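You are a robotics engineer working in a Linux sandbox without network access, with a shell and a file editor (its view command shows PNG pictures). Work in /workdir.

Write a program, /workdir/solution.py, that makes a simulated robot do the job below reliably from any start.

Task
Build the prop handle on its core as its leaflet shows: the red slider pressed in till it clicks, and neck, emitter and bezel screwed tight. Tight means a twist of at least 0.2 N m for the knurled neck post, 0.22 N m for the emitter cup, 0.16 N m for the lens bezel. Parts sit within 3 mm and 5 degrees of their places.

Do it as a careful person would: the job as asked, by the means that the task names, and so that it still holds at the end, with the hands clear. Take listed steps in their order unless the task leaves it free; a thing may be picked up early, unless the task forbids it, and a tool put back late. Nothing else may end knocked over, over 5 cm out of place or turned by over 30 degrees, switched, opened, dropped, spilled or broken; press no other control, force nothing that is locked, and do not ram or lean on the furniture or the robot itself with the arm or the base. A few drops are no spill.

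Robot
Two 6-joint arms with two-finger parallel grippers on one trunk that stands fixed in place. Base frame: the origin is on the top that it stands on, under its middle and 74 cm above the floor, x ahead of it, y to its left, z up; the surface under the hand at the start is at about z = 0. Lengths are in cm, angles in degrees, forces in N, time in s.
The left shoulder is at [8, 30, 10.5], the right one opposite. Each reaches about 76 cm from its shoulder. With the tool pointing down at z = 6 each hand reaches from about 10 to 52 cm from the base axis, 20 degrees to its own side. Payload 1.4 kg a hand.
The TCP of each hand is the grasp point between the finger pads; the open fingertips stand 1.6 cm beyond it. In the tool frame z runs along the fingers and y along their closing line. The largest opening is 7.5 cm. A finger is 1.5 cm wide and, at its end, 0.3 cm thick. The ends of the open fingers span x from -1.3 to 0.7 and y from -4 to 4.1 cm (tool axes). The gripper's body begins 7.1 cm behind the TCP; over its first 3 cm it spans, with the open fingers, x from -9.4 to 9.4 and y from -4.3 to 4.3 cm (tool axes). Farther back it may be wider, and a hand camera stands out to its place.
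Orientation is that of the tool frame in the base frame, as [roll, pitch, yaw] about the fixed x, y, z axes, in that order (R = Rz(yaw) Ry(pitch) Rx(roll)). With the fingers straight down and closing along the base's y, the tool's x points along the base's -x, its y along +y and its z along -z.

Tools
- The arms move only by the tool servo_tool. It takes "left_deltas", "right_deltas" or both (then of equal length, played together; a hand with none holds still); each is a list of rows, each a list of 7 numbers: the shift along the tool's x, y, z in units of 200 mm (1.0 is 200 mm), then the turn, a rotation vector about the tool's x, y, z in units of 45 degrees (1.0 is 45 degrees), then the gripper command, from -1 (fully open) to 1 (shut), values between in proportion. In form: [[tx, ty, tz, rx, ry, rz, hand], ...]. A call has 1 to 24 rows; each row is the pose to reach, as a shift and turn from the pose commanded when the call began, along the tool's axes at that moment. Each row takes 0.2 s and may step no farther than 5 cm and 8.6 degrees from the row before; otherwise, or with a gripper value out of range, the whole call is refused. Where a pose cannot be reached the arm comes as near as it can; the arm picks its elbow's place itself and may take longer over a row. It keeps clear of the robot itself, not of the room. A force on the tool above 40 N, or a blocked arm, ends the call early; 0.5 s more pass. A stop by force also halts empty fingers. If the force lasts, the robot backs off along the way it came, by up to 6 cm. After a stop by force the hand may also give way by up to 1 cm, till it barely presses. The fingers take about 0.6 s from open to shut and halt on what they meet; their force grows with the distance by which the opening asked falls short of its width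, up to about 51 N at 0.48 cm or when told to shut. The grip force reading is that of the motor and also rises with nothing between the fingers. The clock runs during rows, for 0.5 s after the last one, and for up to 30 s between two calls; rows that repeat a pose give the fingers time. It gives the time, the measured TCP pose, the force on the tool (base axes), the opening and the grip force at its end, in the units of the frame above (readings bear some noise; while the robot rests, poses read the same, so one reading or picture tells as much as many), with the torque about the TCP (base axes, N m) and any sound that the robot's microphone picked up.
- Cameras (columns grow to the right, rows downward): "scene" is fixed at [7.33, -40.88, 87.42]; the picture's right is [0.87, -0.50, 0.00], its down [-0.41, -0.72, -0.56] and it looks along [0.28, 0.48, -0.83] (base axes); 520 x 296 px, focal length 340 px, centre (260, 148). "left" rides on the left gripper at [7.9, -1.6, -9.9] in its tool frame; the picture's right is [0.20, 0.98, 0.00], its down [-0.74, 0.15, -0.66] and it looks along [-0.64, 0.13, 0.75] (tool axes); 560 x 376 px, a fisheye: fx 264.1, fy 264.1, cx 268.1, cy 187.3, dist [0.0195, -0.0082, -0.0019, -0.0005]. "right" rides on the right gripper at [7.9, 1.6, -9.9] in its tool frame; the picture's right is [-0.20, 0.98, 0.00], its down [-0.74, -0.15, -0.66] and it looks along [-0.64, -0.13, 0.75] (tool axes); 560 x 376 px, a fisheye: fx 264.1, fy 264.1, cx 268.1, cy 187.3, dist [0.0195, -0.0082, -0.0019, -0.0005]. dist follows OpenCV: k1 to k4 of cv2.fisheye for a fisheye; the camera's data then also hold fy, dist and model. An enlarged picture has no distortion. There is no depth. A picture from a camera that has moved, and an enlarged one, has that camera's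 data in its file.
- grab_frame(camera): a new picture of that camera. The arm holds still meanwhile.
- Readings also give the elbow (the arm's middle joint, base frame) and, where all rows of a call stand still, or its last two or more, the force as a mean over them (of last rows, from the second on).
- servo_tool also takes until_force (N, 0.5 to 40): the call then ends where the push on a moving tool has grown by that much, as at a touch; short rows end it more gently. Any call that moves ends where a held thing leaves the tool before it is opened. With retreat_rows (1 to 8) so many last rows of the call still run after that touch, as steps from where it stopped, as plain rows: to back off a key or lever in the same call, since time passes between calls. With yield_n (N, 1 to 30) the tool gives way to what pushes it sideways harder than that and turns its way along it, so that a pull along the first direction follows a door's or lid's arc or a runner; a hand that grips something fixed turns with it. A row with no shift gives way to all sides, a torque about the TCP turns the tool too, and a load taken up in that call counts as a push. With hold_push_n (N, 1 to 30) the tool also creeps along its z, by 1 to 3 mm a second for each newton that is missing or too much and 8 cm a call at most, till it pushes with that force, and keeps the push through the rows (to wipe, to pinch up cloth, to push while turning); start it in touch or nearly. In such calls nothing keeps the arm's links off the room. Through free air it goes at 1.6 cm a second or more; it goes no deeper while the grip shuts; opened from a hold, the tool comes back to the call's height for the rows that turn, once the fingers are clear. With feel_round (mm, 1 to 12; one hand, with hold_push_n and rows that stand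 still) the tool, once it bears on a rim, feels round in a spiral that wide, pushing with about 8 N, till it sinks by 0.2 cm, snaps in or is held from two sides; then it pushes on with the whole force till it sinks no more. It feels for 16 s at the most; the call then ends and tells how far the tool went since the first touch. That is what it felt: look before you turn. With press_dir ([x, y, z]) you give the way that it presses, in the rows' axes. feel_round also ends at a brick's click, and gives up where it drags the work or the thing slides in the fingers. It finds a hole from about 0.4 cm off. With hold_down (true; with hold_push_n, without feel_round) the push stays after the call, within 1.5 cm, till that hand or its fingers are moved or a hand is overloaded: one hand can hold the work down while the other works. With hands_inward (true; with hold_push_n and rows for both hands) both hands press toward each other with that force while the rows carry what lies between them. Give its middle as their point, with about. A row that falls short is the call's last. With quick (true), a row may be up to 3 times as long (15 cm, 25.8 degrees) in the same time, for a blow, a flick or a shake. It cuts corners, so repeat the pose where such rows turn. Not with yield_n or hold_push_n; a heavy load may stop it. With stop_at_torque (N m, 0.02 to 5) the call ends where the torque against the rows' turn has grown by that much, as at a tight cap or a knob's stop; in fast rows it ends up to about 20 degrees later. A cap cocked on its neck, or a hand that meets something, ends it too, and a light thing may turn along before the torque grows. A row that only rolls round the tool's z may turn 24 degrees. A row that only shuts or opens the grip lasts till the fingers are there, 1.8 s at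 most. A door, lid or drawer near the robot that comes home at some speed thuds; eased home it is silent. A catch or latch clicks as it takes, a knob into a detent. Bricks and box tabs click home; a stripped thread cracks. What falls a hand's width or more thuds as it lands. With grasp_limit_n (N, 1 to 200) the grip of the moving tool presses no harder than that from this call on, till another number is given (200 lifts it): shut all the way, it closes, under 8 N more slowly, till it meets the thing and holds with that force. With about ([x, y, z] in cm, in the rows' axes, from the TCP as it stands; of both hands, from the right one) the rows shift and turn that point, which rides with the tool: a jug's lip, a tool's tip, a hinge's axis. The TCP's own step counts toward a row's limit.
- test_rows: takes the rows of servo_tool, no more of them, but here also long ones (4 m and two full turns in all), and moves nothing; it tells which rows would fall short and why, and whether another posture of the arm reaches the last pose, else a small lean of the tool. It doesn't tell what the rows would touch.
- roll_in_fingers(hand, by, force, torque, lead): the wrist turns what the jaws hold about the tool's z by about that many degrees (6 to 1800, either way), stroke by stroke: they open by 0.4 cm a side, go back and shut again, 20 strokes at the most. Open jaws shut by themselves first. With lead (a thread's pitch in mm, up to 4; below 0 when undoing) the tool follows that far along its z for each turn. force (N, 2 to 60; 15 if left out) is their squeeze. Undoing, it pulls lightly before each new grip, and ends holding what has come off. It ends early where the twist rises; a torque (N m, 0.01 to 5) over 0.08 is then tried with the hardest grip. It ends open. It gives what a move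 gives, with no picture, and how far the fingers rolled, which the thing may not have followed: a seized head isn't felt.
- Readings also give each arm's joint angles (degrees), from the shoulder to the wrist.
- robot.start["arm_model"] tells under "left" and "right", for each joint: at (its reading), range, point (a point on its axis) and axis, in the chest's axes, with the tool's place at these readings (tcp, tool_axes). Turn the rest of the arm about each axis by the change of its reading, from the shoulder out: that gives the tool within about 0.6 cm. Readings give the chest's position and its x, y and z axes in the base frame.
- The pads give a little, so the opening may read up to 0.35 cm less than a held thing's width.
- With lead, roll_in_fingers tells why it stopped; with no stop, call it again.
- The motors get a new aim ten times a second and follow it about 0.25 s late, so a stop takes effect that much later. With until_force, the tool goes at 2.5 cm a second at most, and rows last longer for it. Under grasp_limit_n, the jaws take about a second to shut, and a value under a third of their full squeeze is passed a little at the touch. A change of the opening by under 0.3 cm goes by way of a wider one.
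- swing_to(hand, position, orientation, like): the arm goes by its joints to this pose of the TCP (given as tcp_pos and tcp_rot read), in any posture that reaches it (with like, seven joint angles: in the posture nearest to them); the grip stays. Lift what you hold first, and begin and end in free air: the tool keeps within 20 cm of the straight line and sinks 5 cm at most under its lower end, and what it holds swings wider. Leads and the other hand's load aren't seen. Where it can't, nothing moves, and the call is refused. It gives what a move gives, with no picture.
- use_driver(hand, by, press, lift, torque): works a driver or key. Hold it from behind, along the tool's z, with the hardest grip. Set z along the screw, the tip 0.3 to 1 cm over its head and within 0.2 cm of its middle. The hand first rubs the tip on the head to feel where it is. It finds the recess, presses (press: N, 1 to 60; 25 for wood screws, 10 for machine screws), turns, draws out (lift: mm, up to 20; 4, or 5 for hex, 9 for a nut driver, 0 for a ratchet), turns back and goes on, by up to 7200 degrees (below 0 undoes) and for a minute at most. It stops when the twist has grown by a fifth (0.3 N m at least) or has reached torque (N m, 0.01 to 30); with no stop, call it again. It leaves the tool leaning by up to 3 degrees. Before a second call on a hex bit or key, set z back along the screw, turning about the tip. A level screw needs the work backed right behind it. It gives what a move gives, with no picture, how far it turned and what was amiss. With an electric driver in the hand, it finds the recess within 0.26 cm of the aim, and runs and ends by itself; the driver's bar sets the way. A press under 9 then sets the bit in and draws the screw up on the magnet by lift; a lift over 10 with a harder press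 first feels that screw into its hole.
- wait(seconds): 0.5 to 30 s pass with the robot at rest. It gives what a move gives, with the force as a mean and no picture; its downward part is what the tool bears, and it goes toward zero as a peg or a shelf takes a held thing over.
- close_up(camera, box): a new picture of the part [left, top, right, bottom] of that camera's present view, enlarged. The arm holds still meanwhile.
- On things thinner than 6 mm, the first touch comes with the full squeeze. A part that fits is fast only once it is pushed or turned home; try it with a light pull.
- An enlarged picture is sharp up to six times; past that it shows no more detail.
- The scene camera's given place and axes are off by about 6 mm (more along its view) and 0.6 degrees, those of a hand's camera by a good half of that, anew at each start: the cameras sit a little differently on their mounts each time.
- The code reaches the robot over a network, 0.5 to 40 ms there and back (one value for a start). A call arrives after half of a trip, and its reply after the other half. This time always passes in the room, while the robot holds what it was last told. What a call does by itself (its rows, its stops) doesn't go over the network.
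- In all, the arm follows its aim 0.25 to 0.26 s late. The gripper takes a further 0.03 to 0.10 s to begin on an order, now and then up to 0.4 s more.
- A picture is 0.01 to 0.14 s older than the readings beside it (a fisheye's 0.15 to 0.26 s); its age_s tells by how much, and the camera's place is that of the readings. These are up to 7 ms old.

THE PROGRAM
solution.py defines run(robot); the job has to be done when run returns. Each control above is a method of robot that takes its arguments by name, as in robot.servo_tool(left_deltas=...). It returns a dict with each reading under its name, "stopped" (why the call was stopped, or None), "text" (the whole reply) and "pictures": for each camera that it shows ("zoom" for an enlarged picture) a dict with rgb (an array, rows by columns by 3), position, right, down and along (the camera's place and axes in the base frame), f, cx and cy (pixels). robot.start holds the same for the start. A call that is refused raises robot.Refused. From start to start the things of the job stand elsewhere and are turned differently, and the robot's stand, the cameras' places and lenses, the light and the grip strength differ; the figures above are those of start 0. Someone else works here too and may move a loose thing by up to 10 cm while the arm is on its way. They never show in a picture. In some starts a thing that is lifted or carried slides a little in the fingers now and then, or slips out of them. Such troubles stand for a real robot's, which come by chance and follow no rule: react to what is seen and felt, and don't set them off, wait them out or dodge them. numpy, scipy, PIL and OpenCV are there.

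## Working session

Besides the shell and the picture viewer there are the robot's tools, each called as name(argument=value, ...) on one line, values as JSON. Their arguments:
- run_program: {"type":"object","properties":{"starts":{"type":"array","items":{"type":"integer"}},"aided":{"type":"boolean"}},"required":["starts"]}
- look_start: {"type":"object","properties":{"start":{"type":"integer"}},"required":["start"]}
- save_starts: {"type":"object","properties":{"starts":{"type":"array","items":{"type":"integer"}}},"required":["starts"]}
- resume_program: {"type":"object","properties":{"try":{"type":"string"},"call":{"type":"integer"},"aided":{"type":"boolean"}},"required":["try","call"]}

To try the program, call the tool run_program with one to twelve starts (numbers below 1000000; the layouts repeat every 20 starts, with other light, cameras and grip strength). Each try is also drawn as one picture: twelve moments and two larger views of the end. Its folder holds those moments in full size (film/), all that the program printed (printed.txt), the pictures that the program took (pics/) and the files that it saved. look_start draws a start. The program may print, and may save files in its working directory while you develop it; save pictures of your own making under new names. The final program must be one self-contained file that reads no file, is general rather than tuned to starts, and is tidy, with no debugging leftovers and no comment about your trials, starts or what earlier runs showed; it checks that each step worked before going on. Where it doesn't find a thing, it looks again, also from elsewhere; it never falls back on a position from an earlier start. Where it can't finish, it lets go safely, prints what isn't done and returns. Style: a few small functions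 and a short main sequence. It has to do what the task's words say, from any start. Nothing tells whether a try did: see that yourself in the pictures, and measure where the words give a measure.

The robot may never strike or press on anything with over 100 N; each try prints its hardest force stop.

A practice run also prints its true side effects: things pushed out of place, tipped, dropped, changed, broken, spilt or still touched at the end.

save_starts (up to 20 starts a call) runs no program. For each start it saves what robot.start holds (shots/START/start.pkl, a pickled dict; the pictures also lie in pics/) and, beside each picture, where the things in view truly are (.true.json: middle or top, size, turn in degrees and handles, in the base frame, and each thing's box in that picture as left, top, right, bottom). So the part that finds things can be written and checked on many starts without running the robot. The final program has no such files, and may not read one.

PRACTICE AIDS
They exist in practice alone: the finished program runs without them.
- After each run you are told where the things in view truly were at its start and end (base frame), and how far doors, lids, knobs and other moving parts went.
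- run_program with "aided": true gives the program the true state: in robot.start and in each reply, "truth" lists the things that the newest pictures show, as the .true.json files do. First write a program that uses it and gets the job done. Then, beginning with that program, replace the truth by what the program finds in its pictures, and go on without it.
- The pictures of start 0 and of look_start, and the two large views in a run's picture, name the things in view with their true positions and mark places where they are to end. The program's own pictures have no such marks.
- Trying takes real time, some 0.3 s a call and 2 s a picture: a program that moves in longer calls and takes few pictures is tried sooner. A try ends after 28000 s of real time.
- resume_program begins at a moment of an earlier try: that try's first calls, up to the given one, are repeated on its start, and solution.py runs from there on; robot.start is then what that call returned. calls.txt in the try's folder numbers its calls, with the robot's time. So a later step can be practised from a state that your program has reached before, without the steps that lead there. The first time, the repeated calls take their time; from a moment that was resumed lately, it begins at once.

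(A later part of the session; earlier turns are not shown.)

```bash
cd /workdir; cat src/d_kit.py
```

```text
# ---------------------------------------------------------------- the kit

def ring(radius, height, chamfer=.08, hole=.46):
    return Lathe((hole, 0), (radius - chamfer, 0), (radius, chamfer), (radius, height - chamfer),
                 (radius - chamfer, height), (hole, height), (hole, 0))


def fin(radius):
    return Lathe((.46, 0), (.85, 0), (.85, .2), (radius - .06, .2), (radius, .26), (radius, .74), (radius - .06, .8),
                 (.85, .8), (.85, 1), (.46, 1), (.46, 0))


def post(top):
    """The profile of a post with a threaded end."""
    return (.395, top - 1.42), (.365, top - 1.4), (.365, top - .2), (.3, top), (0, top)


def bar(x, y, foot, top, chamfer):
    """A block of these half sizes with bevelled edges, and a chamfer at its foot."""
    levels = (foot, chamfer), (foot + chamfer, 0), (top - .02, 0), (top, .02)
    return Hull([(sx * (x - inset - bevel), sy * (y - inset - .02 + bevel), z)
                 for z, inset in levels for bevel, sx, sy in product((0, .02), (-1, 1), (-1, 1))])


def wire(corners, height, radius):
    """Straight pieces of round wire that lie level, from corner to corner."""
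    pieces = []
    for a, b in zip(np.array(corners), np.array(corners[1:])):
        side = np.r_[unit(b - a)[::-1] * [-1, 1], 0]
        section = [radius * (side * np.cos(t) + UP * np.sin(t)) for t in np.linspace(0, 2 * np.pi, 12, endpoint=False)]
        pieces.append(Hull([np.r_[end, height] + s for end in (a, b) for s in section]))
    return pieces


SHAPES = {
    'belt ring': [ring(1.75, .5), *wire([(-.71, -1.4), (-.83, -3), (-.47, -3.34), (.47, -3.34), (.83, -3), (.71, -1.4)], .25, .17)],
    'collar': [ring(1.98, 1, .09)],
    'leather ring': [ring(1.735, 1.6, .12)],
    'brass spacer': [ring(1.8, .5)],
    'housing': [ring(1.75, 4.2), block((-3.12, -1.42), (-1.04, 1.04), (1.45, 4.18)),
                block((-2.83, -2.08), (-.75, .75), (4.17, 4.19), hollow=True)],
    'slider': [bar(.34, .7, .05, 2, .1), bar(.31, .69, 2, 3.6, .02)],
    'copper ring': [ring(1.75, .7, .15)],
    'neck': [Lathe((0, 0), (1.28, 0), (1.34, .06), (1.34, 1.74), (1.28, 1.8), (.395, 1.8), *post(5.8))],
    'small fin': [fin(1.5)],
    'medium fin': [fin(1.9)],
    'large fin': [fin(2.3)],
    'cup': [Lathe((0, 0), (1.22, 0), (1.28, .06), (1.28, .6), (2.06, 1.28), (2.06, 2.42), (2.01, 2.57), (1.66, 2.57),
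                  (1.66, 3.16), (1.42, 3.16), (1.42, 1.8), (0, 1.8))],
    'lamp': [Lathe((0, 0), (1.28, 0), (1.345, .07), (1.345, 2.2), (1.245, 2.3), (.99, 2.3), (.93, 2.24), (.93, 1.7), (0, 1.7))],
    'lens': [Lathe((0, 0), (.79, 0), (.88, .09), (.88, .52), (.79, .61), (1.305, .61), (1.325, .63), (1.325, 1.38), (1.02, 1.38),
                   (1.02, 1.69), (.76, 1.92), (.4, 2.02), (0, 2.08))],
    'bezel': [Lathe((1.75, 1), (1.75, 0), (2.07, 0), (2.14, .08), (2.14, 2.62), (2.07, 2.7), (1.1, 2.7), (1.1, 2.3), (1.75, 2.3),
                    (1.75, 1))],
    'core': [Lathe((0, 3.6), (.395, 3.6), *post(19.05))],
    'holder': [Lathe((0, 1.2), (4, 1.2), (4, 2.9), (3.8, 3.1), (0, 3.1))],
    'peg': [Lathe((0, 1.2), (.88, 1.2), (.88, 2), (.37, 2), (.37, 3.3), (0, 3.3))],
    'slider rest': [block((-1.16, 1.16), (-1.55, 1.55), (1.2, 2.35))],
    'lens rest': [block((-1.6, 1.6), (-1.6, 1.6), (1.2, 2))],
    'board': [block((-13.3, 38), (-43, 43), (0, 1.2))],
    'leaflet': [Hull([(x, y, z) for x, z in ((19.1, 1.2), (37, 30.5), (38, 1.2)) for y in (-21.5, 21.5)])],
    'table and walls': [block((-99, 99), (-99, 99), (-9, 0)), block((39, 60), (-99, 99), (0, 99)),
                        block((-99, 99), (-80, -57), (0, 99))],
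    'trunk': [Lathe((0, 0), (6.3, 0), (6.3, 8), (4, 11), (4, 70), (0, 70))],
    'shoulder': [Lathe((0, 0), (4.3, 0), (4.3, 5), (6.3, 8), (6.3, 20), (0, 20)),
                 Hull([(x, side * y, z) for x in (-4.5, 4.3) for side in (-1, 1) for y, z in ((10.8, 0), (10.8, 2), (3.5, 7.5))])],
}
# The leaflet: the parts in their order, and the height of each one's foot on the core.
LEAFLET = [('belt ring', 3.6), ('collar', 4.1), ('leather ring', 5.1), ('brass spacer', 6.7), ('leather ring', 7.2),
           ('brass spacer', 8.8), ('leather ring', 9.3), ('brass spacer', 10.9), ('leather ring', 11.4), ('housing', 13),
           ('slider', 15.2), ('copper ring', 17.2), ('neck', 17.9), ('small fin', 19.7), ('medium fin', 20.7),
           ('large fin', 21.7), ('cup', 22.7), ('lamp', 24.5), ('lens', 26.2), ('bezel', 25.2)]
# Where the parts wait, on the kit's board. Lamp, lens and bezel lie anywhere.
PEGS = [('belt ring', 0, 11), ('collar', 7.8, 26), ('leather ring', -7.8, 18.5), ('leather ring', 7.8, 11),
        ('leather ring', 0, 18.5), ('leather ring', 7.8, 18.5), ('brass spacer', 0, 33.5), ('brass spacer', -7.8, 26),
        ('brass spacer', -7.8, 11), ('housing', 0, 26), ('copper ring', -7.8, -26.6), ('small fin', -7.8, -11),
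        ('medium fin', 7.8, -26.6), ('large fin', 0, -11), ('neck', 0, -18.8), ('cup', 7.8, -18.8)]
# How high above its foot a part is gripped, and its width there.
GRIPS = {'belt ring': (.25, 3.35), 'collar': (.5, 3.8), 'leather ring': (.9, 3.3), 'brass spacer': (.25, 3.4),
         'housing': (3.8, 3.35), 'slider': (3.1, 1.4), 'copper ring': (.45, 3.3), 'neck': (1.85, 2.65),
         'small fin': (.55, 3), 'medium fin': (.55, 3.8), 'large fin': (.55, 4.6), 'cup': (2, 4.2), 'lamp': (2, 2.7),
         'lens': (1.35, 2.67), 'bezel': (1.9, 4.25)}
# Gripped across, along their x, two parts have another middle and width.
ACROSS = {'housing': (-.73, 4.78), 'slider': (0, .58)}
CLOCKED = ('belt ring', 'housing', 'slider')
TWO_SIDED = ('belt ring', 'collar', 'leather ring', 'brass spacer', 'copper ring', 'small fin', 'medium fin', 'large fin')
# A screwed part's pitch (cm), the least twist that makes it tight (N m), and the step (degrees) by which it is tightened.
SCREWED = {'neck': (.125, .2, 4), 'cup': (.125, .22, 4), 'bezel': (.15, .16, 3)}
# Tightening drags the rings on the core clockwise, so these go on turned back by as many degrees.
DRAG = {'belt ring': 2, 'housing': 8.5}
BOARD, PEG, HOLDER, THREAD = 1.2, 2., 3.1, .5
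# The board's colour (see chroma), and how the parts' colours differ from it; the others are grey.
BOARD_COLOUR, GREY = (.11, .03, -.14), (-.2, 0, .2)
COLOURS = {'leather ring': (.15, -.07, -.08), 'brass spacer': (.21, .17, -.38), 'neck': (.29, .17, -.46), 'slider': (.62, -.29, -.33),
           'copper ring': (.33, 0, -.33), 'lamp': (-.55, -.05, .6), 'lens': (-.42, .35, .07), 'bezel': (.37, -.04, -.33)}


def body(name, p):
    return Body(name, SHAPES[name], pose(p))


class Kit:
    """What is known of the things: the parts that wait, the stack on the core, and what stands fixed."""

    def __init__(self, middle):
        def at(name, x=0., y=0., z=0.):
            return body(name, np.r_[middle, 0] + (x, y, z))
        self.parts = [at(name, x, y, PEG) for name, x, y in PEGS] + [at('slider', 7.8, -11, BOARD)]
        self.holder, self.board, self.stack = at('holder', -.8, .07), at('board'), [at('core', -.8, .07)]
        self.fittings = [self.holder, at('slider rest', 7.8, -11), at('lens rest', 0, -26.6)] + [at('peg', x, y) for _, x, y in PEGS]
        self.bases = {side: body('shoulder', np.array(SHOULDER) * [1, side, 0]) for side in (1, -1)}
        self.room = [self.board, at('leaflet'), at('table and walls'), body('trunk', (0, 0, 0)), *self.bases.values()]

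    def ground(self, points, overhang=0.):
        """The height of the board or the table under some points."""
        corners = self.board.p + self.board.shapes[0].corners
        return BOARD * ((points > corners.min(0) - overhang) & (points < corners.max(0) + overhang))[..., :2].all(-1)

    def on_core(self, part):
        return np.linalg.norm((part.p - self.stack[0].p)[:2]) < 1

    def floor(self, point, overhang):
        """The same under one point, unless that is over the core's holder."""
        return HOLDER if np.linalg.norm((point - self.holder.p)[:2]) < 4 + overhang else self.ground(point, overhang)

    def levelled(self, part, eye):
        """A part that is seen to stand about upright on table, board or peg is taken to stand exactly so."""
        pegs = [PEG for fitting in self.fittings[2:] if np.linalg.norm((fitting.p - part.p)[:2]) < 1.5]
        floor = min((0, BOARD, *pegs), key=lambda z: abs(z - part.p[2]))
        if part.tilt > 6 or abs(floor - part.p[2]) > .9:
            return part
        middle = part.middle + (eye - part.middle) * (floor - part.p[2]) / (eye - part.middle)[2]
        return part.at(pose((*middle[:2], floor), rot(2, heading_of(part.T))))

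    def missing(self):
        """The names of the parts that neither wait at a known place nor sit on the core."""
        names = [name for name, _ in LEAFLET]
        for part in self.parts + self.stack[1:]:
            names.remove(part.name)
        return set(names)

    def seat(self, name, height):
        """The next part's pose on the stack, and how far above that it enters."""
        if name == 'slider':
            housing = self.stack[-1]
            return housing.T @ pose((-2.45, 0, height - housing.p[2])), housing.p[2] + housing.height - height
        top = max(part.p[2] + part.height for part in self.stack)
        return self.stack[0].T @ pose(height * UP, rot(2, DRAG.get(name, 0))), top - height

    def free_places(self):
        """Level places on board and table with room for a part and the fingers."""
        places = np.array(list(product(range(14, 54, 3), range(-45, 48, 3), [0])), float)
        places[:, 2] = self.ground(places, 3)
        things = self.obstacles(self.board)
        return [place for place in places[places[:, 2] == self.ground(places, -3)]
                if all(thing.clearance(np.array([[*place + 3.6 * UP, 3.5], [*place + 2 * UP, 1.9]]), 0) >= 0 for thing in things)]

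    def landmarks(self):
        return self.parts + self.stack + [self.holder]

    def obstacles(self, but=None):
        return [thing for thing in self.room + self.stack + self.parts + self.fittings if thing is not but]


def chroma(logs):
    """The logarithms of a colour's channels, less their mean."""
    return logs - logs.mean(-1, keepdims=True)


def background(logs, seen):
    """The smooth colours of a surface that is seen at some cells of a grid, without what lies on it."""
    median = np.median(logs[seen], axis=0)
    weight = np.float32(seen & (np.linalg.norm(chroma(logs - median), axis=-1) < .2) & (np.abs(logs - median).mean(-1) < .6))
    return (cv2.blur(logs * weight[..., None], (45, 45)) + .01 * median) / (cv2.blur(weight, (45, 45))[..., None] + .01)


def strangers(view, kit, blockers, names, cell=.3):
    """Where a view shows something in the colour of one of these parts, before board or table: the largest first."""
    grid = np.stack(np.meshgrid(np.arange(-3, 66, cell), np.arange(-57, 60, cell), [0], indexing='ij'), -1)[:, :, 0]
    grid[..., 2] = kit.ground(grid) + .1
    free, on_board = np.linalg.norm(grid - view.eye, axis=-1) < 50, grid[..., 2] > BOARD
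    free[free] = unhidden(view, grid[free], [*blockers, *kit.obstacles()])
    free = cv2.erode(free.astype(np.uint8), np.ones((3, 3))) > 0
    if (free & on_board).sum() < 100:
        return []
    logs = 2 * np.log(sample(cv2.GaussianBlur(view.tones, (0, 0), .7), view.project(grid).clip(0, view.size - 1)))
    board = background(logs, free & on_board)
    usual = np.where(on_board[..., None], board, background(logs, free & ~on_board) if (free & ~on_board).any() else board)
    change, found = np.linalg.norm(chroma(logs - usual), axis=-1), []
    odd = free & (change + .3 * np.abs((logs - usual).mean(-1)) > .27)
    for name in names:
        misfit = np.linalg.norm(chroma(logs - board) - COLOURS.get(name, GREY), axis=-1)
        mask = cv2.morphologyEx((odd & (misfit < np.minimum(change, .4))).astype(np.uint8), cv2.MORPH_CLOSE, np.ones((3, 3)))
        count, labels = cv2.connectedComponents(cv2.morphologyEx(mask, cv2.MORPH_OPEN, np.ones((3, 3))))
        blobs = [grid[labels == label] for label in range(1, count)]
        found += [(len(blob), name, blob.mean(0)) for blob in blobs if 1.5 < len(blob) * cell ** 2 < 70]
    return [blob[1:] for blob in sorted(found, key=lambda blob: -blob[0])]


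@lru_cache(None)
def corners_of(name, first=0):
    """Points whose hull covers a part's shapes, from the first on."""
    turns = [rot(2, degrees) for degrees in range(0, 360, 15)]
    return np.concatenate([shape.corners if isinstance(shape, Hull) else [R @ (r, 0, z) for R in turns for r, z in shape.profile]
                           for shape in SHAPES[name][first:]])


def resting(name, R, place):
    """A part that is turned by R and stands with its middle over a place."""
    corners = corners_of(name) @ R.T
    return Body(name, SHAPES[name], pose(place - [*(corners.min(0) + corners.max(0))[:2] / 2, corners[:, 2].min()], R))


def attitudes(name):
    """Ways in which a part may lie, some 15 degrees apart; the slider lies on one of its faces."""
    if name == 'slider':
        return [rot(2, yaw) @ R for yaw in range(0, 360, 6) for R in (np.eye(3), rot(0, 90), rot(1, 90))]
    return [rot(2, yaw) @ rot(1, tilt) @ rot(2, spin) for tilt in range(0, 91 if name in TWO_SIDED else 181, 15)
            for yaw in np.linspace(0, 360, max(1, round(24 * np.sin(np.radians(tilt)))), endpoint=False)
            for spin in range(0, 360, 15 if name in CLOCKED else 360)]


def candidates(view, name, spot, kit, scale):
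    """The poses of a part, resting about in line with a spot, whose outlines match a view best."""
    matcher, slope, found = Matcher(view, scale / 9, 20), (view.eye - spot) / (view.eye - spot)[2], []
    for R in attitudes(name):
        rise = np.ptp(corners_of(name) @ R[2]) / 2
        ground = kit.floor(spot + slope * (rise + BOARD / 2 - spot[2]), .5)
        middle = spot + slope * (rise + ground - spot[2])
        part = resting(name, R, middle - rise * UP)
        _, pixels, normals, _ = outline(view, [part], spacing=scale / 6)
        distinct = np.unique(pixels * 4 // scale @ (1, 999), return_index=True)[1]
        match = (matcher.match(pixels[distinct], normals[distinct]) - .15) * (len(distinct) + 8)
        shift = np.array(np.unravel_index(match.argmax(), match.shape)[::-1]) - 20
        ray = view.ray(view.project(middle) + shift * matcher.shrink)
        found.append((match.max(), part.at(pose(view.eye + ray * (middle - view.eye)[2] / ray[2] - middle) @ part.T)))
    return [part for _, part in sorted(found, key=lambda candidate: -candidate[0])[:24]]


def refit(view, part, shift, turn, blockers):
    """A part as it fits a view near its given pose, and the fit."""
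    fit = Fit([view], [part], part.middle, spread(shift, turn), blockers, guesses=2)
    return part.at(fit.motion @ part.T), fit


def evidence(trial):
    """How much speaks for a part and its fit: the edges that are found count for it, the others against it."""
    return trial[1].count * (trial[1].score - (.38 if trial[0].tilt < 30 else .44))


def coloured(view, part, blockers):
    """Whether what a view shows within a part's outline has its colour rather than the board's."""
    pixels = outline(view, [part], blockers)[1]
    if not len(pixels):
        return False
    seen = chroma(2 * np.log(sample(view.tones, (.85 * pixels + .15 * pixels.mean(0))[None])[0])) - BOARD_COLOUR
    return np.mean(np.linalg.norm(seen - COLOURS.get(part.name, GREY), axis=1) < np.linalg.norm(seen, axis=1)) > .3


def improved(view, parts, blockers, rounds, turns=(0, 0, 180)):
    """The best fit that is found from some poses of a part, by nudging the best ones and turning them over."""
    trials, random = [refit(view, part, .3, 5, blockers) for part in parts], np.random.default_rng(0)
    for count in range(rounds, 0, -1):
        for (part, _), turn in product(sorted(trials, key=evidence)[-count:], turns):
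            nudge = twist(random.normal(size=6) * [.1, .1, .1, .07, .07, .07] * (turn == 0), part.middle)
            trials.append(refit(view, part.at(nudge @ part.T @ twist([0, 0, 0, np.radians(turn), 0, 0], part.height / 2 * UP)), .3, 5, blockers))
    return max(trials, key=evidence)


def share_in_sight(view, part, blockers):
    return len(outline(view, [part], blockers)[0]) / (len(outline(view, [part])[0]) + 1)


def recognise(view, name, spot, kit, blockers, guess=None):
    """A part as it lies, if a view shows it in line with a spot. A guess at it is kept unless another way fits better."""
    scale, blockers = view.f / np.linalg.norm(view.eye - spot), [*blockers, *kit.obstacles(guess)]
    if guess and share_in_sight(view, guess, blockers) < .4:
        return guess
    small = view.shrunk(max(1, scale / 22))
    best = improved(small, candidates(view, name, spot, kit, scale), blockers, 4, (0, 0, 180 * (name not in TWO_SIDED)))
    ends_alike = name in ('lamp', 'bezel') and abs(angle(best[0].T[:3, 2], view.eye - best[0].middle) - 90) < 15
    if guess:
        trial = improved(small, [guess], blockers, 2, (0, 0))
        best = trial if ends_alike or evidence(trial) > .7 * evidence(best) else best
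    elif ends_alike or share_in_sight(view, best[0], blockers) < .55:
        return None
    if evidence(best) > 16 and (best[1].score > .65 or best[1].score > .5 and coloured(view, best[0], blockers)):
        return kit.levelled(refit(view, best[0], .1, 2, blockers)[0], view.eye)
    return None
```

```bash
cd /workdir; cat src/a_geom.py src/b_vision.py
```

```text
"""Builds the prop handle on its core, as its leaflet shows.

The hands' cameras are fitted to the kit, which also calibrates the arms. Every part is then measured in
the fingers against its seat, from two sides, before it goes on. Units: cm, degrees, N (twists: radians).
"""
import copy
from functools import lru_cache
from itertools import product

import cv2
import numpy as np
from numpy.lib.stride_tricks import sliding_window_view
from scipy.spatial import ConvexHull
from scipy.spatial.distance import cdist
from scipy.spatial.transform import Rotation

UP = np.array([0., 0., 1.])


class Trouble(Exception):
    """A step has not worked."""


# ---------------------------------------------------------------- poses

def unit(v):
    return v / (np.linalg.norm(v, axis=-1, keepdims=True) + 1e-12)


def rotv(v):
    return Rotation.from_rotvec(v).as_matrix()


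def rot(axis, degrees):
    """Rotation about the x (0), y (1) or z (2) axis."""
    c, s, i, j = np.cos(np.radians(degrees)), np.sin(np.radians(degrees)), (axis + 1) % 3, (axis + 2) % 3
    R = np.eye(3)
    R[i, i], R[i, j], R[j, i], R[j, j] = c, -s, s, c
    return R


def pose(p=(0, 0, 0), R=np.eye(3)):
    T = np.eye(4)
    T[:3, :3], T[:3, 3] = R, p
    return T


def inv(T):
    return pose(-T[:3, 3] @ T[:3, :3], T[:3, :3].T)


def apply(T, points):
    return np.asarray(points, float) @ T[:3, :3].T + T[:3, 3]


def raised(T, dz):
    return pose(dz * UP) @ T


def twist(x, origin):
    """The motion that turns by x[3:] about origin and shifts by x[:3]."""
    R = rotv(x[3:])
    return pose(origin + x[:3] - R @ origin, R)


def twist_between(A, B, origin=None):
    """The twist about origin (A's own, if none is given) that carries pose A to pose B."""
    D, origin = B @ inv(A), A[:3, 3] if origin is None else origin
    return np.r_[apply(D, origin) - origin, Rotation.from_matrix(D[:3, :3]).as_rotvec()]


def angle(u, v):
    return np.degrees(np.arccos(np.clip(unit(u) @ unit(v), -1, 1)))


def wrapped(degrees):
    return (degrees + 180) % 360 - 180


def heading_of(T):
    """How far a pose is turned about the upright."""
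    return np.degrees(np.arctan2(-T[0, 1], T[1, 1]))


def spread(shift, turn):
    """Covariance of a twist, from standard deviations in cm and degrees."""
    return np.diag(np.r_[np.ones(3) * shift, np.ones(3) * np.radians(turn)] ** 2 + 1e-10)


# ---------------------------------------------------------------- shapes

class Lathe:
    """A solid of revolution about z. Its profile of (radius, height) runs from the foot outward and up."""
    CELL = .02

    def __init__(self, *profile):
        self.profile = np.array(profile, float)
        self.steps = np.diff(self.profile, axis=0)
        self.lengths, self.normals = np.linalg.norm(self.steps, axis=1), unit(self.steps)[:, ::-1] * [1, -1]
        self.radius, self.top = self.profile.max(0)
        self.foot = self.profile[:, 1].min()
        self.middle, self.extent = (self.foot + self.top) / 2 * UP, np.hypot(self.radius, (self.top - self.foot) / 2)
        cells = np.round((self.profile - [0, self.foot - .1]) / self.CELL).astype(np.int32)
        self.mask = cv2.erode(cv2.fillPoly(np.zeros(cells.max(0)[::-1] + 6, np.uint8), [cells], 1), np.ones((3, 3)))

    def edges(self, eye, step, fine):
        """Points (step apart) and tangents of the rims and flanks, without details smaller than fine."""
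        points, tangents = [np.zeros((0, 3))], [np.zeros((0, 3))]
        for i, (r, z) in enumerate(self.profile[1:-1]):
            a = np.linspace(0, 2 * np.pi, max(8, int(2 * np.pi * r / step)), endpoint=False)
            out = np.c_[np.cos(a), np.sin(a)]
            facing = np.c_[out @ eye[:2] - r, np.full(len(a), eye[2] - z)] @ self.normals[i:i + 2].T > 0
            crease = self.lengths[i + 1] > fine and self.normals[i] @ self.normals[i + 1] < .8
            out = out[facing.any(1) if crease else facing[:, 0] != facing[:, 1]]
            points.append(np.c_[r * out, np.full(len(out), z)])
            tangents.append(np.c_[-out[:, 1], out[:, 0], np.zeros(len(out))])
        for i in np.flatnonzero((self.normals[:, 0] > .1) & (self.lengths > fine)):
            (r, z), (nr, nz), n = self.profile[i], self.normals[i], max(1, int(self.lengths[i] / step))
            cosine = (nr * r + nz * (z - eye[2])) / (nr * np.hypot(*eye[:2]) + 1e-9)
            rz = np.linspace(*self.profile[i:i + 2], 2 * n + 1)[1::2]
            for sign in (-1, 1) if abs(cosine) < 1 else ():
                a = np.arctan2(eye[1], eye[0]) + sign * np.arccos(cosine)
                points.append(np.c_[rz[:, 0] * np.cos(a), rz[:, 0] * np.sin(a), rz[:, 1]])
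                tangents.append(np.tile([-nz * np.cos(a), -nz * np.sin(a), nr], (n, 1)))
        return np.concatenate(points), np.concatenate(tangents)

    def hides(self, points, eye):
        d = unit(eye - points)
        a, b = (d[:, :2] ** 2).sum(1) + 1e-9, (points[:, :2] * d[:, :2]).sum(1)
        root = np.sqrt(np.maximum(b * b - a * ((points[:, :2] ** 2).sum(1) - self.radius ** 2), 0))
        ends = np.sort(([self.foot, self.top] - points[:, 2:]) / (d[:, 2:] + 1e-9), axis=1)
        near = np.maximum(np.maximum((-b - root) / a, ends[:, 0]), .05)
        far = np.minimum(np.minimum((-b + root) / a, ends[:, 1]), np.linalg.norm(eye - points, axis=1))
        hidden = far > near
        q = points[hidden, None] + d[hidden, None] * np.linspace(near[hidden], far[hidden], 24).T[..., None]
        hidden[hidden] = self.holds(q).any(1)
        return hidden

    def holds(self, points):
        cells = np.stack([points[..., 2] - self.foot + .1, np.hypot(points[..., 0], points[..., 1])], -1) / self.CELL
        cells = np.clip(np.round(cells).astype(int), 0, np.array(self.mask.shape) - 1)
        return self.mask[cells[..., 0], cells[..., 1]] > 0

    def distance(self, points):
        offsets = np.c_[np.hypot(points[:, 0], points[:, 1]), points[:, 2]][:, None] - self.profile[:-1]
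        along = ((offsets * self.steps).sum(2) / self.lengths ** 2).clip(0, 1)
        return np.linalg.norm(offsets - along[..., None] * self.steps, axis=2).min(1) * np.where(self.holds(points), -1, 1)


class Hull:
    """The convex solid round some corners. A hollow one only shows its edges and hides nothing."""

    def __init__(self, corners, hollow=False):
        self.corners, self.hollow = np.array(corners, float), hollow
        hull = ConvexHull(self.corners)
        self.planes, self.top = hull.equations, self.corners[:, 2].max()
        self.middle = self.corners.mean(0)
        self.extent = np.linalg.norm(self.corners - self.middle, axis=1).max()
        self.creases = [(f, g, np.delete(hull.simplices[f], k)) for f, others in enumerate(hull.neighbors)
                        for k, g in enumerate(others) if f < g and self.planes[f, :3] @ self.planes[g, :3] < .9999]

    def edges(self, eye, step, fine):
        points, tangents = [np.zeros((0, 3))], [np.zeros((0, 3))]
        facing = self.planes[:, :3] @ eye + self.planes[:, 3] > 0
        for f, g, ends in self.creases:
            if facing[f] != facing[g] or facing[f] and self.planes[f, :3] @ self.planes[g, :3] < .6:
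                a, b = self.corners[ends]
                n = max(1, int(np.linalg.norm(b - a) / step))
                points.append(np.linspace(a, b, 2 * n + 1)[1::2])
                tangents.append(np.tile(unit(b - a), (n, 1)))
        return np.concatenate(points), np.concatenate(tangents)

    def hides(self, points, eye):
        depth = -(points @ self.planes[:, :3].T + self.planes[:, 3]) - .01
        rate = (eye - points) @ self.planes[:, :3].T + 1e-12
        near = np.where(rate < 0, depth / rate, 0).max(1).clip(0)
        return (np.where(rate > 0, depth / rate, 1).min(1).clip(None, 1) > near) & (not self.hollow)

    def distance(self, points):
        return (points @ self.planes[:, :3].T + self.planes[:, 3]).max(-1)


def block(xs, ys, zs, hollow=False):
    return Hull([(x, y, z) for x in xs for y in ys for z in zs], hollow)


class Body:
    """Some shapes at a pose."""
    loose = False  # true of a part that has no peg or rest to hold it

    def __init__(self, name, shapes, T):
        self.name, self.shapes, self.T, self.height = name, shapes, T, max(shape.top for shape in shapes)

    @property
    def p(self):
        return self.T[:3, 3]

    @property
    def middle(self):
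        return apply(self.T, self.height / 2 * UP)

    @property
    def tilt(self):
        return angle(self.T[:3, 2], UP)

    def at(self, T):
        return Body(self.name, self.shapes, T)

    def clearance(self, spheres, limit):
        """The least distance from spheres (rows of x, y, z, radius), if it is under limit."""
        local = (spheres[:, :3] - self.p) @ self.T[:3, :3]
        for shape in self.shapes:
            near = np.linalg.norm(local - shape.middle, axis=1) - spheres[:, 3] < shape.extent + limit
            if near.any():
                limit = min(limit, (shape.distance(local[near]) - spheres[near, 3]).min())
        return limit


class Spheres:
    """An obstacle made of spheres."""

    def __init__(self, spheres):
        self.spheres, self.T, self.shapes = spheres, np.eye(4), [self]

    def hides(self, points, eye):
        offsets = self.spheres[:, :3] - eye
        along = np.clip(unit(points - eye) @ offsets.T, 0, np.linalg.norm(points - eye, axis=1)[:, None])
        return ((offsets ** 2).sum(1) - along ** 2 < self.spheres[:, 3] ** 2).any(1)

    def clearance(self, spheres, limit):
        return min(limit, (cdist(spheres[:, :3], self.spheres[:, :3]) - spheres[:, 3:] - self.spheres[:, 3]).min())


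# ---------------------------------------------------------------- fitting shapes to pictures

class View:
    """A picture, its camera's pose T and its colour gradients."""

    def __init__(self, picture, T=None):
        axes = np.array([picture[k] for k in ('right', 'down', 'along')]).T
        self.T = pose(picture['position'], Rotation.from_matrix(axes).as_matrix()) if T is None else T
        self.rgb, self.f, self.dist = picture['rgb'], picture['f'], picture.get('dist')
        self.centre, self.size = np.array([picture['cx'], picture['cy']]) - .5, np.array(self.rgb.shape[1::-1])
        self.tones = np.sqrt(self.rgb.astype(np.float32) / 255 + .02)
        self.gradients = self.slopes(self.tones, .8 if self.dist is not None else 1.2)

    @staticmethod
    def slopes(tones, blur):
        smooth = cv2.GaussianBlur(tones, (0, 0), blur)
        return cv2.Sobel(smooth, cv2.CV_32F, 1, 0) / 8, cv2.Sobel(smooth, cv2.CV_32F, 0, 1) / 8

    def shrunk(self, times):
        view = copy.copy(self)
        view.tones = cv2.resize(self.tones, None, fx=1 / times, fy=1 / times, interpolation=cv2.INTER_AREA)
        view.f, view.centre, view.size = self.f / times, (self.centre + .5) / times - .5, np.array(view.tones.shape[1::-1])
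        view.gradients = self.slopes(view.tones, .8)
        return view

    @property
    def eye(self):
        return self.T[:3, 3]

    def bend(self, t):
        return 1 + sum(k * t ** (2 * i + 2) for i, k in enumerate(self.dist))

    def project(self, points):
        v = (np.asarray(points, float) - self.eye) @ self.T[:3, :3]
        if self.dist is None:
            return v[..., :2] / np.maximum(v[..., 2:], 1e-3) * self.f + self.centre
        t = np.arctan2(np.linalg.norm(v[..., :2], axis=-1, keepdims=True), v[..., 2:]).clip(0, 1.6)
        return unit(v[..., :2]) * t * self.bend(t) * self.f + self.centre

    def ray(self, pixels):
        d = (np.asarray(pixels, float) - self.centre) / self.f
        if self.dist is None:
            return unit(np.concatenate([d, np.ones_like(d[..., :1])], -1)) @ self.T[:3, :3].T
        t = r = np.linalg.norm(d, axis=-1, keepdims=True)
        for _ in range(6):
            t = r / self.bend(t)
        return np.concatenate([unit(d) * np.sin(t), np.cos(t)], -1) @ self.T[:3, :3].T

    def shows(self, points, margin=4):
        u = self.project(points)
        inside = ((u > margin) & (u < self.size - margin)).all(-1)
        return inside if self.dist is None else inside & (np.linalg.norm(u - self.centre, axis=-1) < 1.05 * self.f)


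def sample(image, pixels):
    grid = pixels.reshape(-1, pixels.shape[-2], 2).astype(np.float32)
    return cv2.remap(image, grid[..., 0], grid[..., 1], cv2.INTER_LINEAR).reshape(*pixels.shape[:-1], -1)


def unhidden(view, points, bodies):
    keep = view.shows(points)
    for body in bodies:
        local = inv(body.T)
        for shape in body.shapes:
            keep[keep] = ~shape.hides(apply(local, points[keep]), apply(local, view.eye))
    return keep


def outline(view, bodies, blockers=(), spacing=3):
    """The bodies' visible edges: points, pixels, normals in the picture, and the index of the body."""
    rows = [np.zeros((0, 7))]
    for i, body in enumerate(bodies):
        eye = apply(inv(body.T), view.eye)
        pixel = np.linalg.norm(eye - [0, 0, np.clip(eye[2], 0, body.height)]) / view.f
        for shape in body.shapes:
            points, tangents = shape.edges(eye, spacing * pixel, 5 * pixel)
            rows.append(np.c_[apply(body.T, points), tangents @ body.T[:3, :3].T, np.full(len(points), i)])
    rows = np.concatenate(rows)
    rows = rows[unhidden(view, rows[:, :3], [*bodies, *blockers])]
    pixels = view.project(rows[:, :3])
    along = unit(view.project(rows[:, :3] + .01 * rows[:, 3:6]) - pixels)
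    return rows[:, :3], pixels, along[:, ::-1] * [-1, 1], rows[:, 6].astype(int)


def nearest_edges(view, pixels, normals, reach):
    """How far along each normal the picture has an edge, and how clear it is (0 to 1)."""
    steps = np.arange(-reach - .5, reach + .51, .5)
    gx, gy = (sample(g, pixels[:, None] + normals[:, None] * steps[:, None]) for g in view.gradients)
    nx, ny = normals[:, None, :1], normals[:, None, 1:]
    across, along = np.linalg.norm(gx * nx + gy * ny, axis=-1), np.linalg.norm(gx * ny - gy * nx, axis=-1)
    middle = across[:, 1:-1]
    peak = (middle >= across[:, :-2]) & (middle > across[:, 2:]) & (middle > 1.5 * along[:, 1:-1])
    i, j = np.arange(len(pixels)), (peak * middle / (middle + .015) * np.exp(-(steps[1:-1] / reach) ** 2)).argmax(1)
    a, b, c = across[i, j], across[i, j + 1], across[i, j + 2]
    return steps[j + 1] + peak[i, j] * .25 * (a - c) / np.minimum(a - 2 * b + c, -1e-9), peak[i, j] * b * b / (b * b + .01 ** 2)


class Matcher:
    """Slides outlines over the edges of a view that is shrunk so many times, by up to span of its pixels."""

    def __init__(self, view, shrink, span):
        gx, gy = view.shrunk(shrink).gradients
        xx, yy, xy = (gx * gx).sum(2), (gy * gy).sum(2), (gx * gy).sum(2)
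        field = cv2.GaussianBlur(np.dstack([xx - yy, 2 * xy]) / (xx + yy + .012 ** 2)[..., None], (0, 0), 1.)
        field = np.pad(field.transpose(2, 0, 1), ((0, 0), (span, span + 1), (span, span + 1)))
        self.shrink, self.windows = shrink, sliding_window_view(field, (2, 2 * span + 1, 2 * span + 1))[0]

    def match(self, pixels, normals):
        """How well the edges agree with an outline, at each shift."""
        x, y = np.round((pixels + .5) / self.shrink - .5).astype(int).T
        weights = np.c_[normals[:, 0] ** 2 - normals[:, 1] ** 2, 2 * normals[:, 0] * normals[:, 1]].astype(np.float32)
        return np.tensordot(weights, self.windows[y, x]) / (len(x) + 8)


class Fit:
    """The twist x about origin, of prior covariance C, that lays some bodies on their edges in some views.

    It gives the motion, what the edges tell about x (information), and the share found (score) of all edge points (count).
    """

    def __init__(self, views, bodies, origin, C, blockers=(), guesses=3):
        self.views, self.bodies, self.origin, self.C, self.blockers = views, bodies, origin, C, blockers
        self.stiffness = np.linalg.inv(C)
        starts, reach = self.search(guesses)
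        trials = [self.refine(x, (reach, reach * .7, reach * .5), 6) for x in starts]
        best = max(trials, key=lambda trial: trial[2] - .002 * trial[0] @ self.stiffness @ trial[0])
        self.x, self.information, self.score, self.count = self.refine(best[0], (max(3, reach / 2), 3, 2.5), 3)
        self.motion = twist(self.x, origin)

    def moved(self, x):
        return [body.at(twist(x, self.origin) @ body.T) for body in self.bodies]

    def shift_maps(self, view, root):
        """For each body in a view: its middle, the picture's shrink, and how well it matches at each shift."""
        points, pixels, normals, index = outline(view, self.bodies, self.blockers)
        if len(points) < 12:
            return []
        strays = [view.project(apply(twist(x, self.origin), points)) - pixels for x in root.T]
        stray = 3 * np.sqrt(np.square(strays).sum(0)).max(1).mean()
        shrink = int(np.clip(np.ceil(max(stray / 45, view.f / np.linalg.norm(points - view.eye, axis=1).mean() / 25)), 1, 5))
        matcher = Matcher(view, shrink, int(np.clip(stray / shrink, 4, 60)))
        owns = [np.flatnonzero(index == i)[::shrink] for i in np.flatnonzero(np.bincount(index) > 8)]
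        return [(view, points[own].mean(0), shrink, matcher.match(pixels[own], normals[own]).clip(0) ** 2) for own in owns]

    def search(self, guesses):
        """A random search over the prior that narrows step by step; gives some distinct good twists."""
        root, random = np.linalg.cholesky(self.C), np.random.default_rng(0)
        maps = [m for view in self.views for m in self.shift_maps(view, root)]
        if not maps:
            return [np.zeros(6)], 4
        z = random.normal(size=(8000, 6)) * 1.3
        widest = max(len(m[3]) for m in maps) / 90
        for k, slack in enumerate((7, 5, 3, 2, 1, 1, 0)):
            slack, x, shifts = int(slack * widest + .5), z @ root.T, []
            turns, score = rotv(x[:, 3:]), -.004 * (z ** 2).sum(1) * np.sqrt(len(maps))
            for view, middle, shrink, match in maps:
                shifts.append((view.project(turns @ (middle - self.origin) + self.origin + x[:, :3]) - view.project(middle)) / shrink)
                match = cv2.GaussianBlur(cv2.dilate(match, np.ones((2 * slack + 1,) * 2)), (0, 0), .3 + slack / 2)
                score += sample(match, shifts[-1][None] + len(match) // 2)[0, :, 0]
            order = np.argsort(-score)[:200]
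            x, shifts = x[order], np.concatenate(shifts, 1)[order]
            z = np.r_[z[order], np.repeat(z[order], 15, 0) + random.normal(size=(3000, 6)) * .4 * .72 ** k]
        chosen = []
        for i in range(len(x)):
            if len(chosen) < guesses and all(np.abs(shifts[i] - shifts[j]).max() > 3 for j in chosen):
                chosen.append(i)
        return x[chosen], 2 + 2 * max(m[2] for m in maps)

    def refine(self, x, reaches, spacing):
        """Robust least squares on the distances to the nearest edges."""
        for reach in reaches:
            rows = [np.zeros((0, 8))]
            for view in self.views:
                points, pixels, normals, _ = outline(view, self.moved(x), self.blockers, spacing)
                if len(points):
                    g = np.stack([((view.project(points + 1e-3 * e) - pixels) * normals).sum(1) for e in np.eye(3)], 1) / 1e-3
                    lever = np.cross(points - self.origin - x[:3], g)
                    rows.append(np.column_stack([g, lever, *nearest_edges(view, pixels, normals, max(reach, 2))]))
            rows = np.concatenate(rows)
            J, offset, clear, step = rows[:, :6], rows[:, 6], rows[:, 7], np.zeros(6)
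            for _ in range(5):
                weight = clear / (1 + ((offset - J @ step) / (max(reach, 2) / 3)) ** 2) ** 2 * spacing / 12
                information = J.T @ (J * weight[:, None])
                step = np.linalg.solve(information + self.stiffness, J.T @ (weight * offset) - self.stiffness @ x)
            x = x + step
        return x, information, (clear * (np.abs(offset - J @ step) < 1.2)).sum() / (len(J) + 5), len(J)

    def update(self, x, C, J, noise):
        """A Kalman step on a state x of covariance C, of which this fit has seen J times the error."""
        own = np.linalg.inv(self.information + 1e-3 * self.stiffness)
        gain = C @ J.T @ np.linalg.inv(J @ C @ J.T + noise + own)
        return x + gain @ (self.x + own @ self.stiffness @ self.x), C - gain @ J @ C
```

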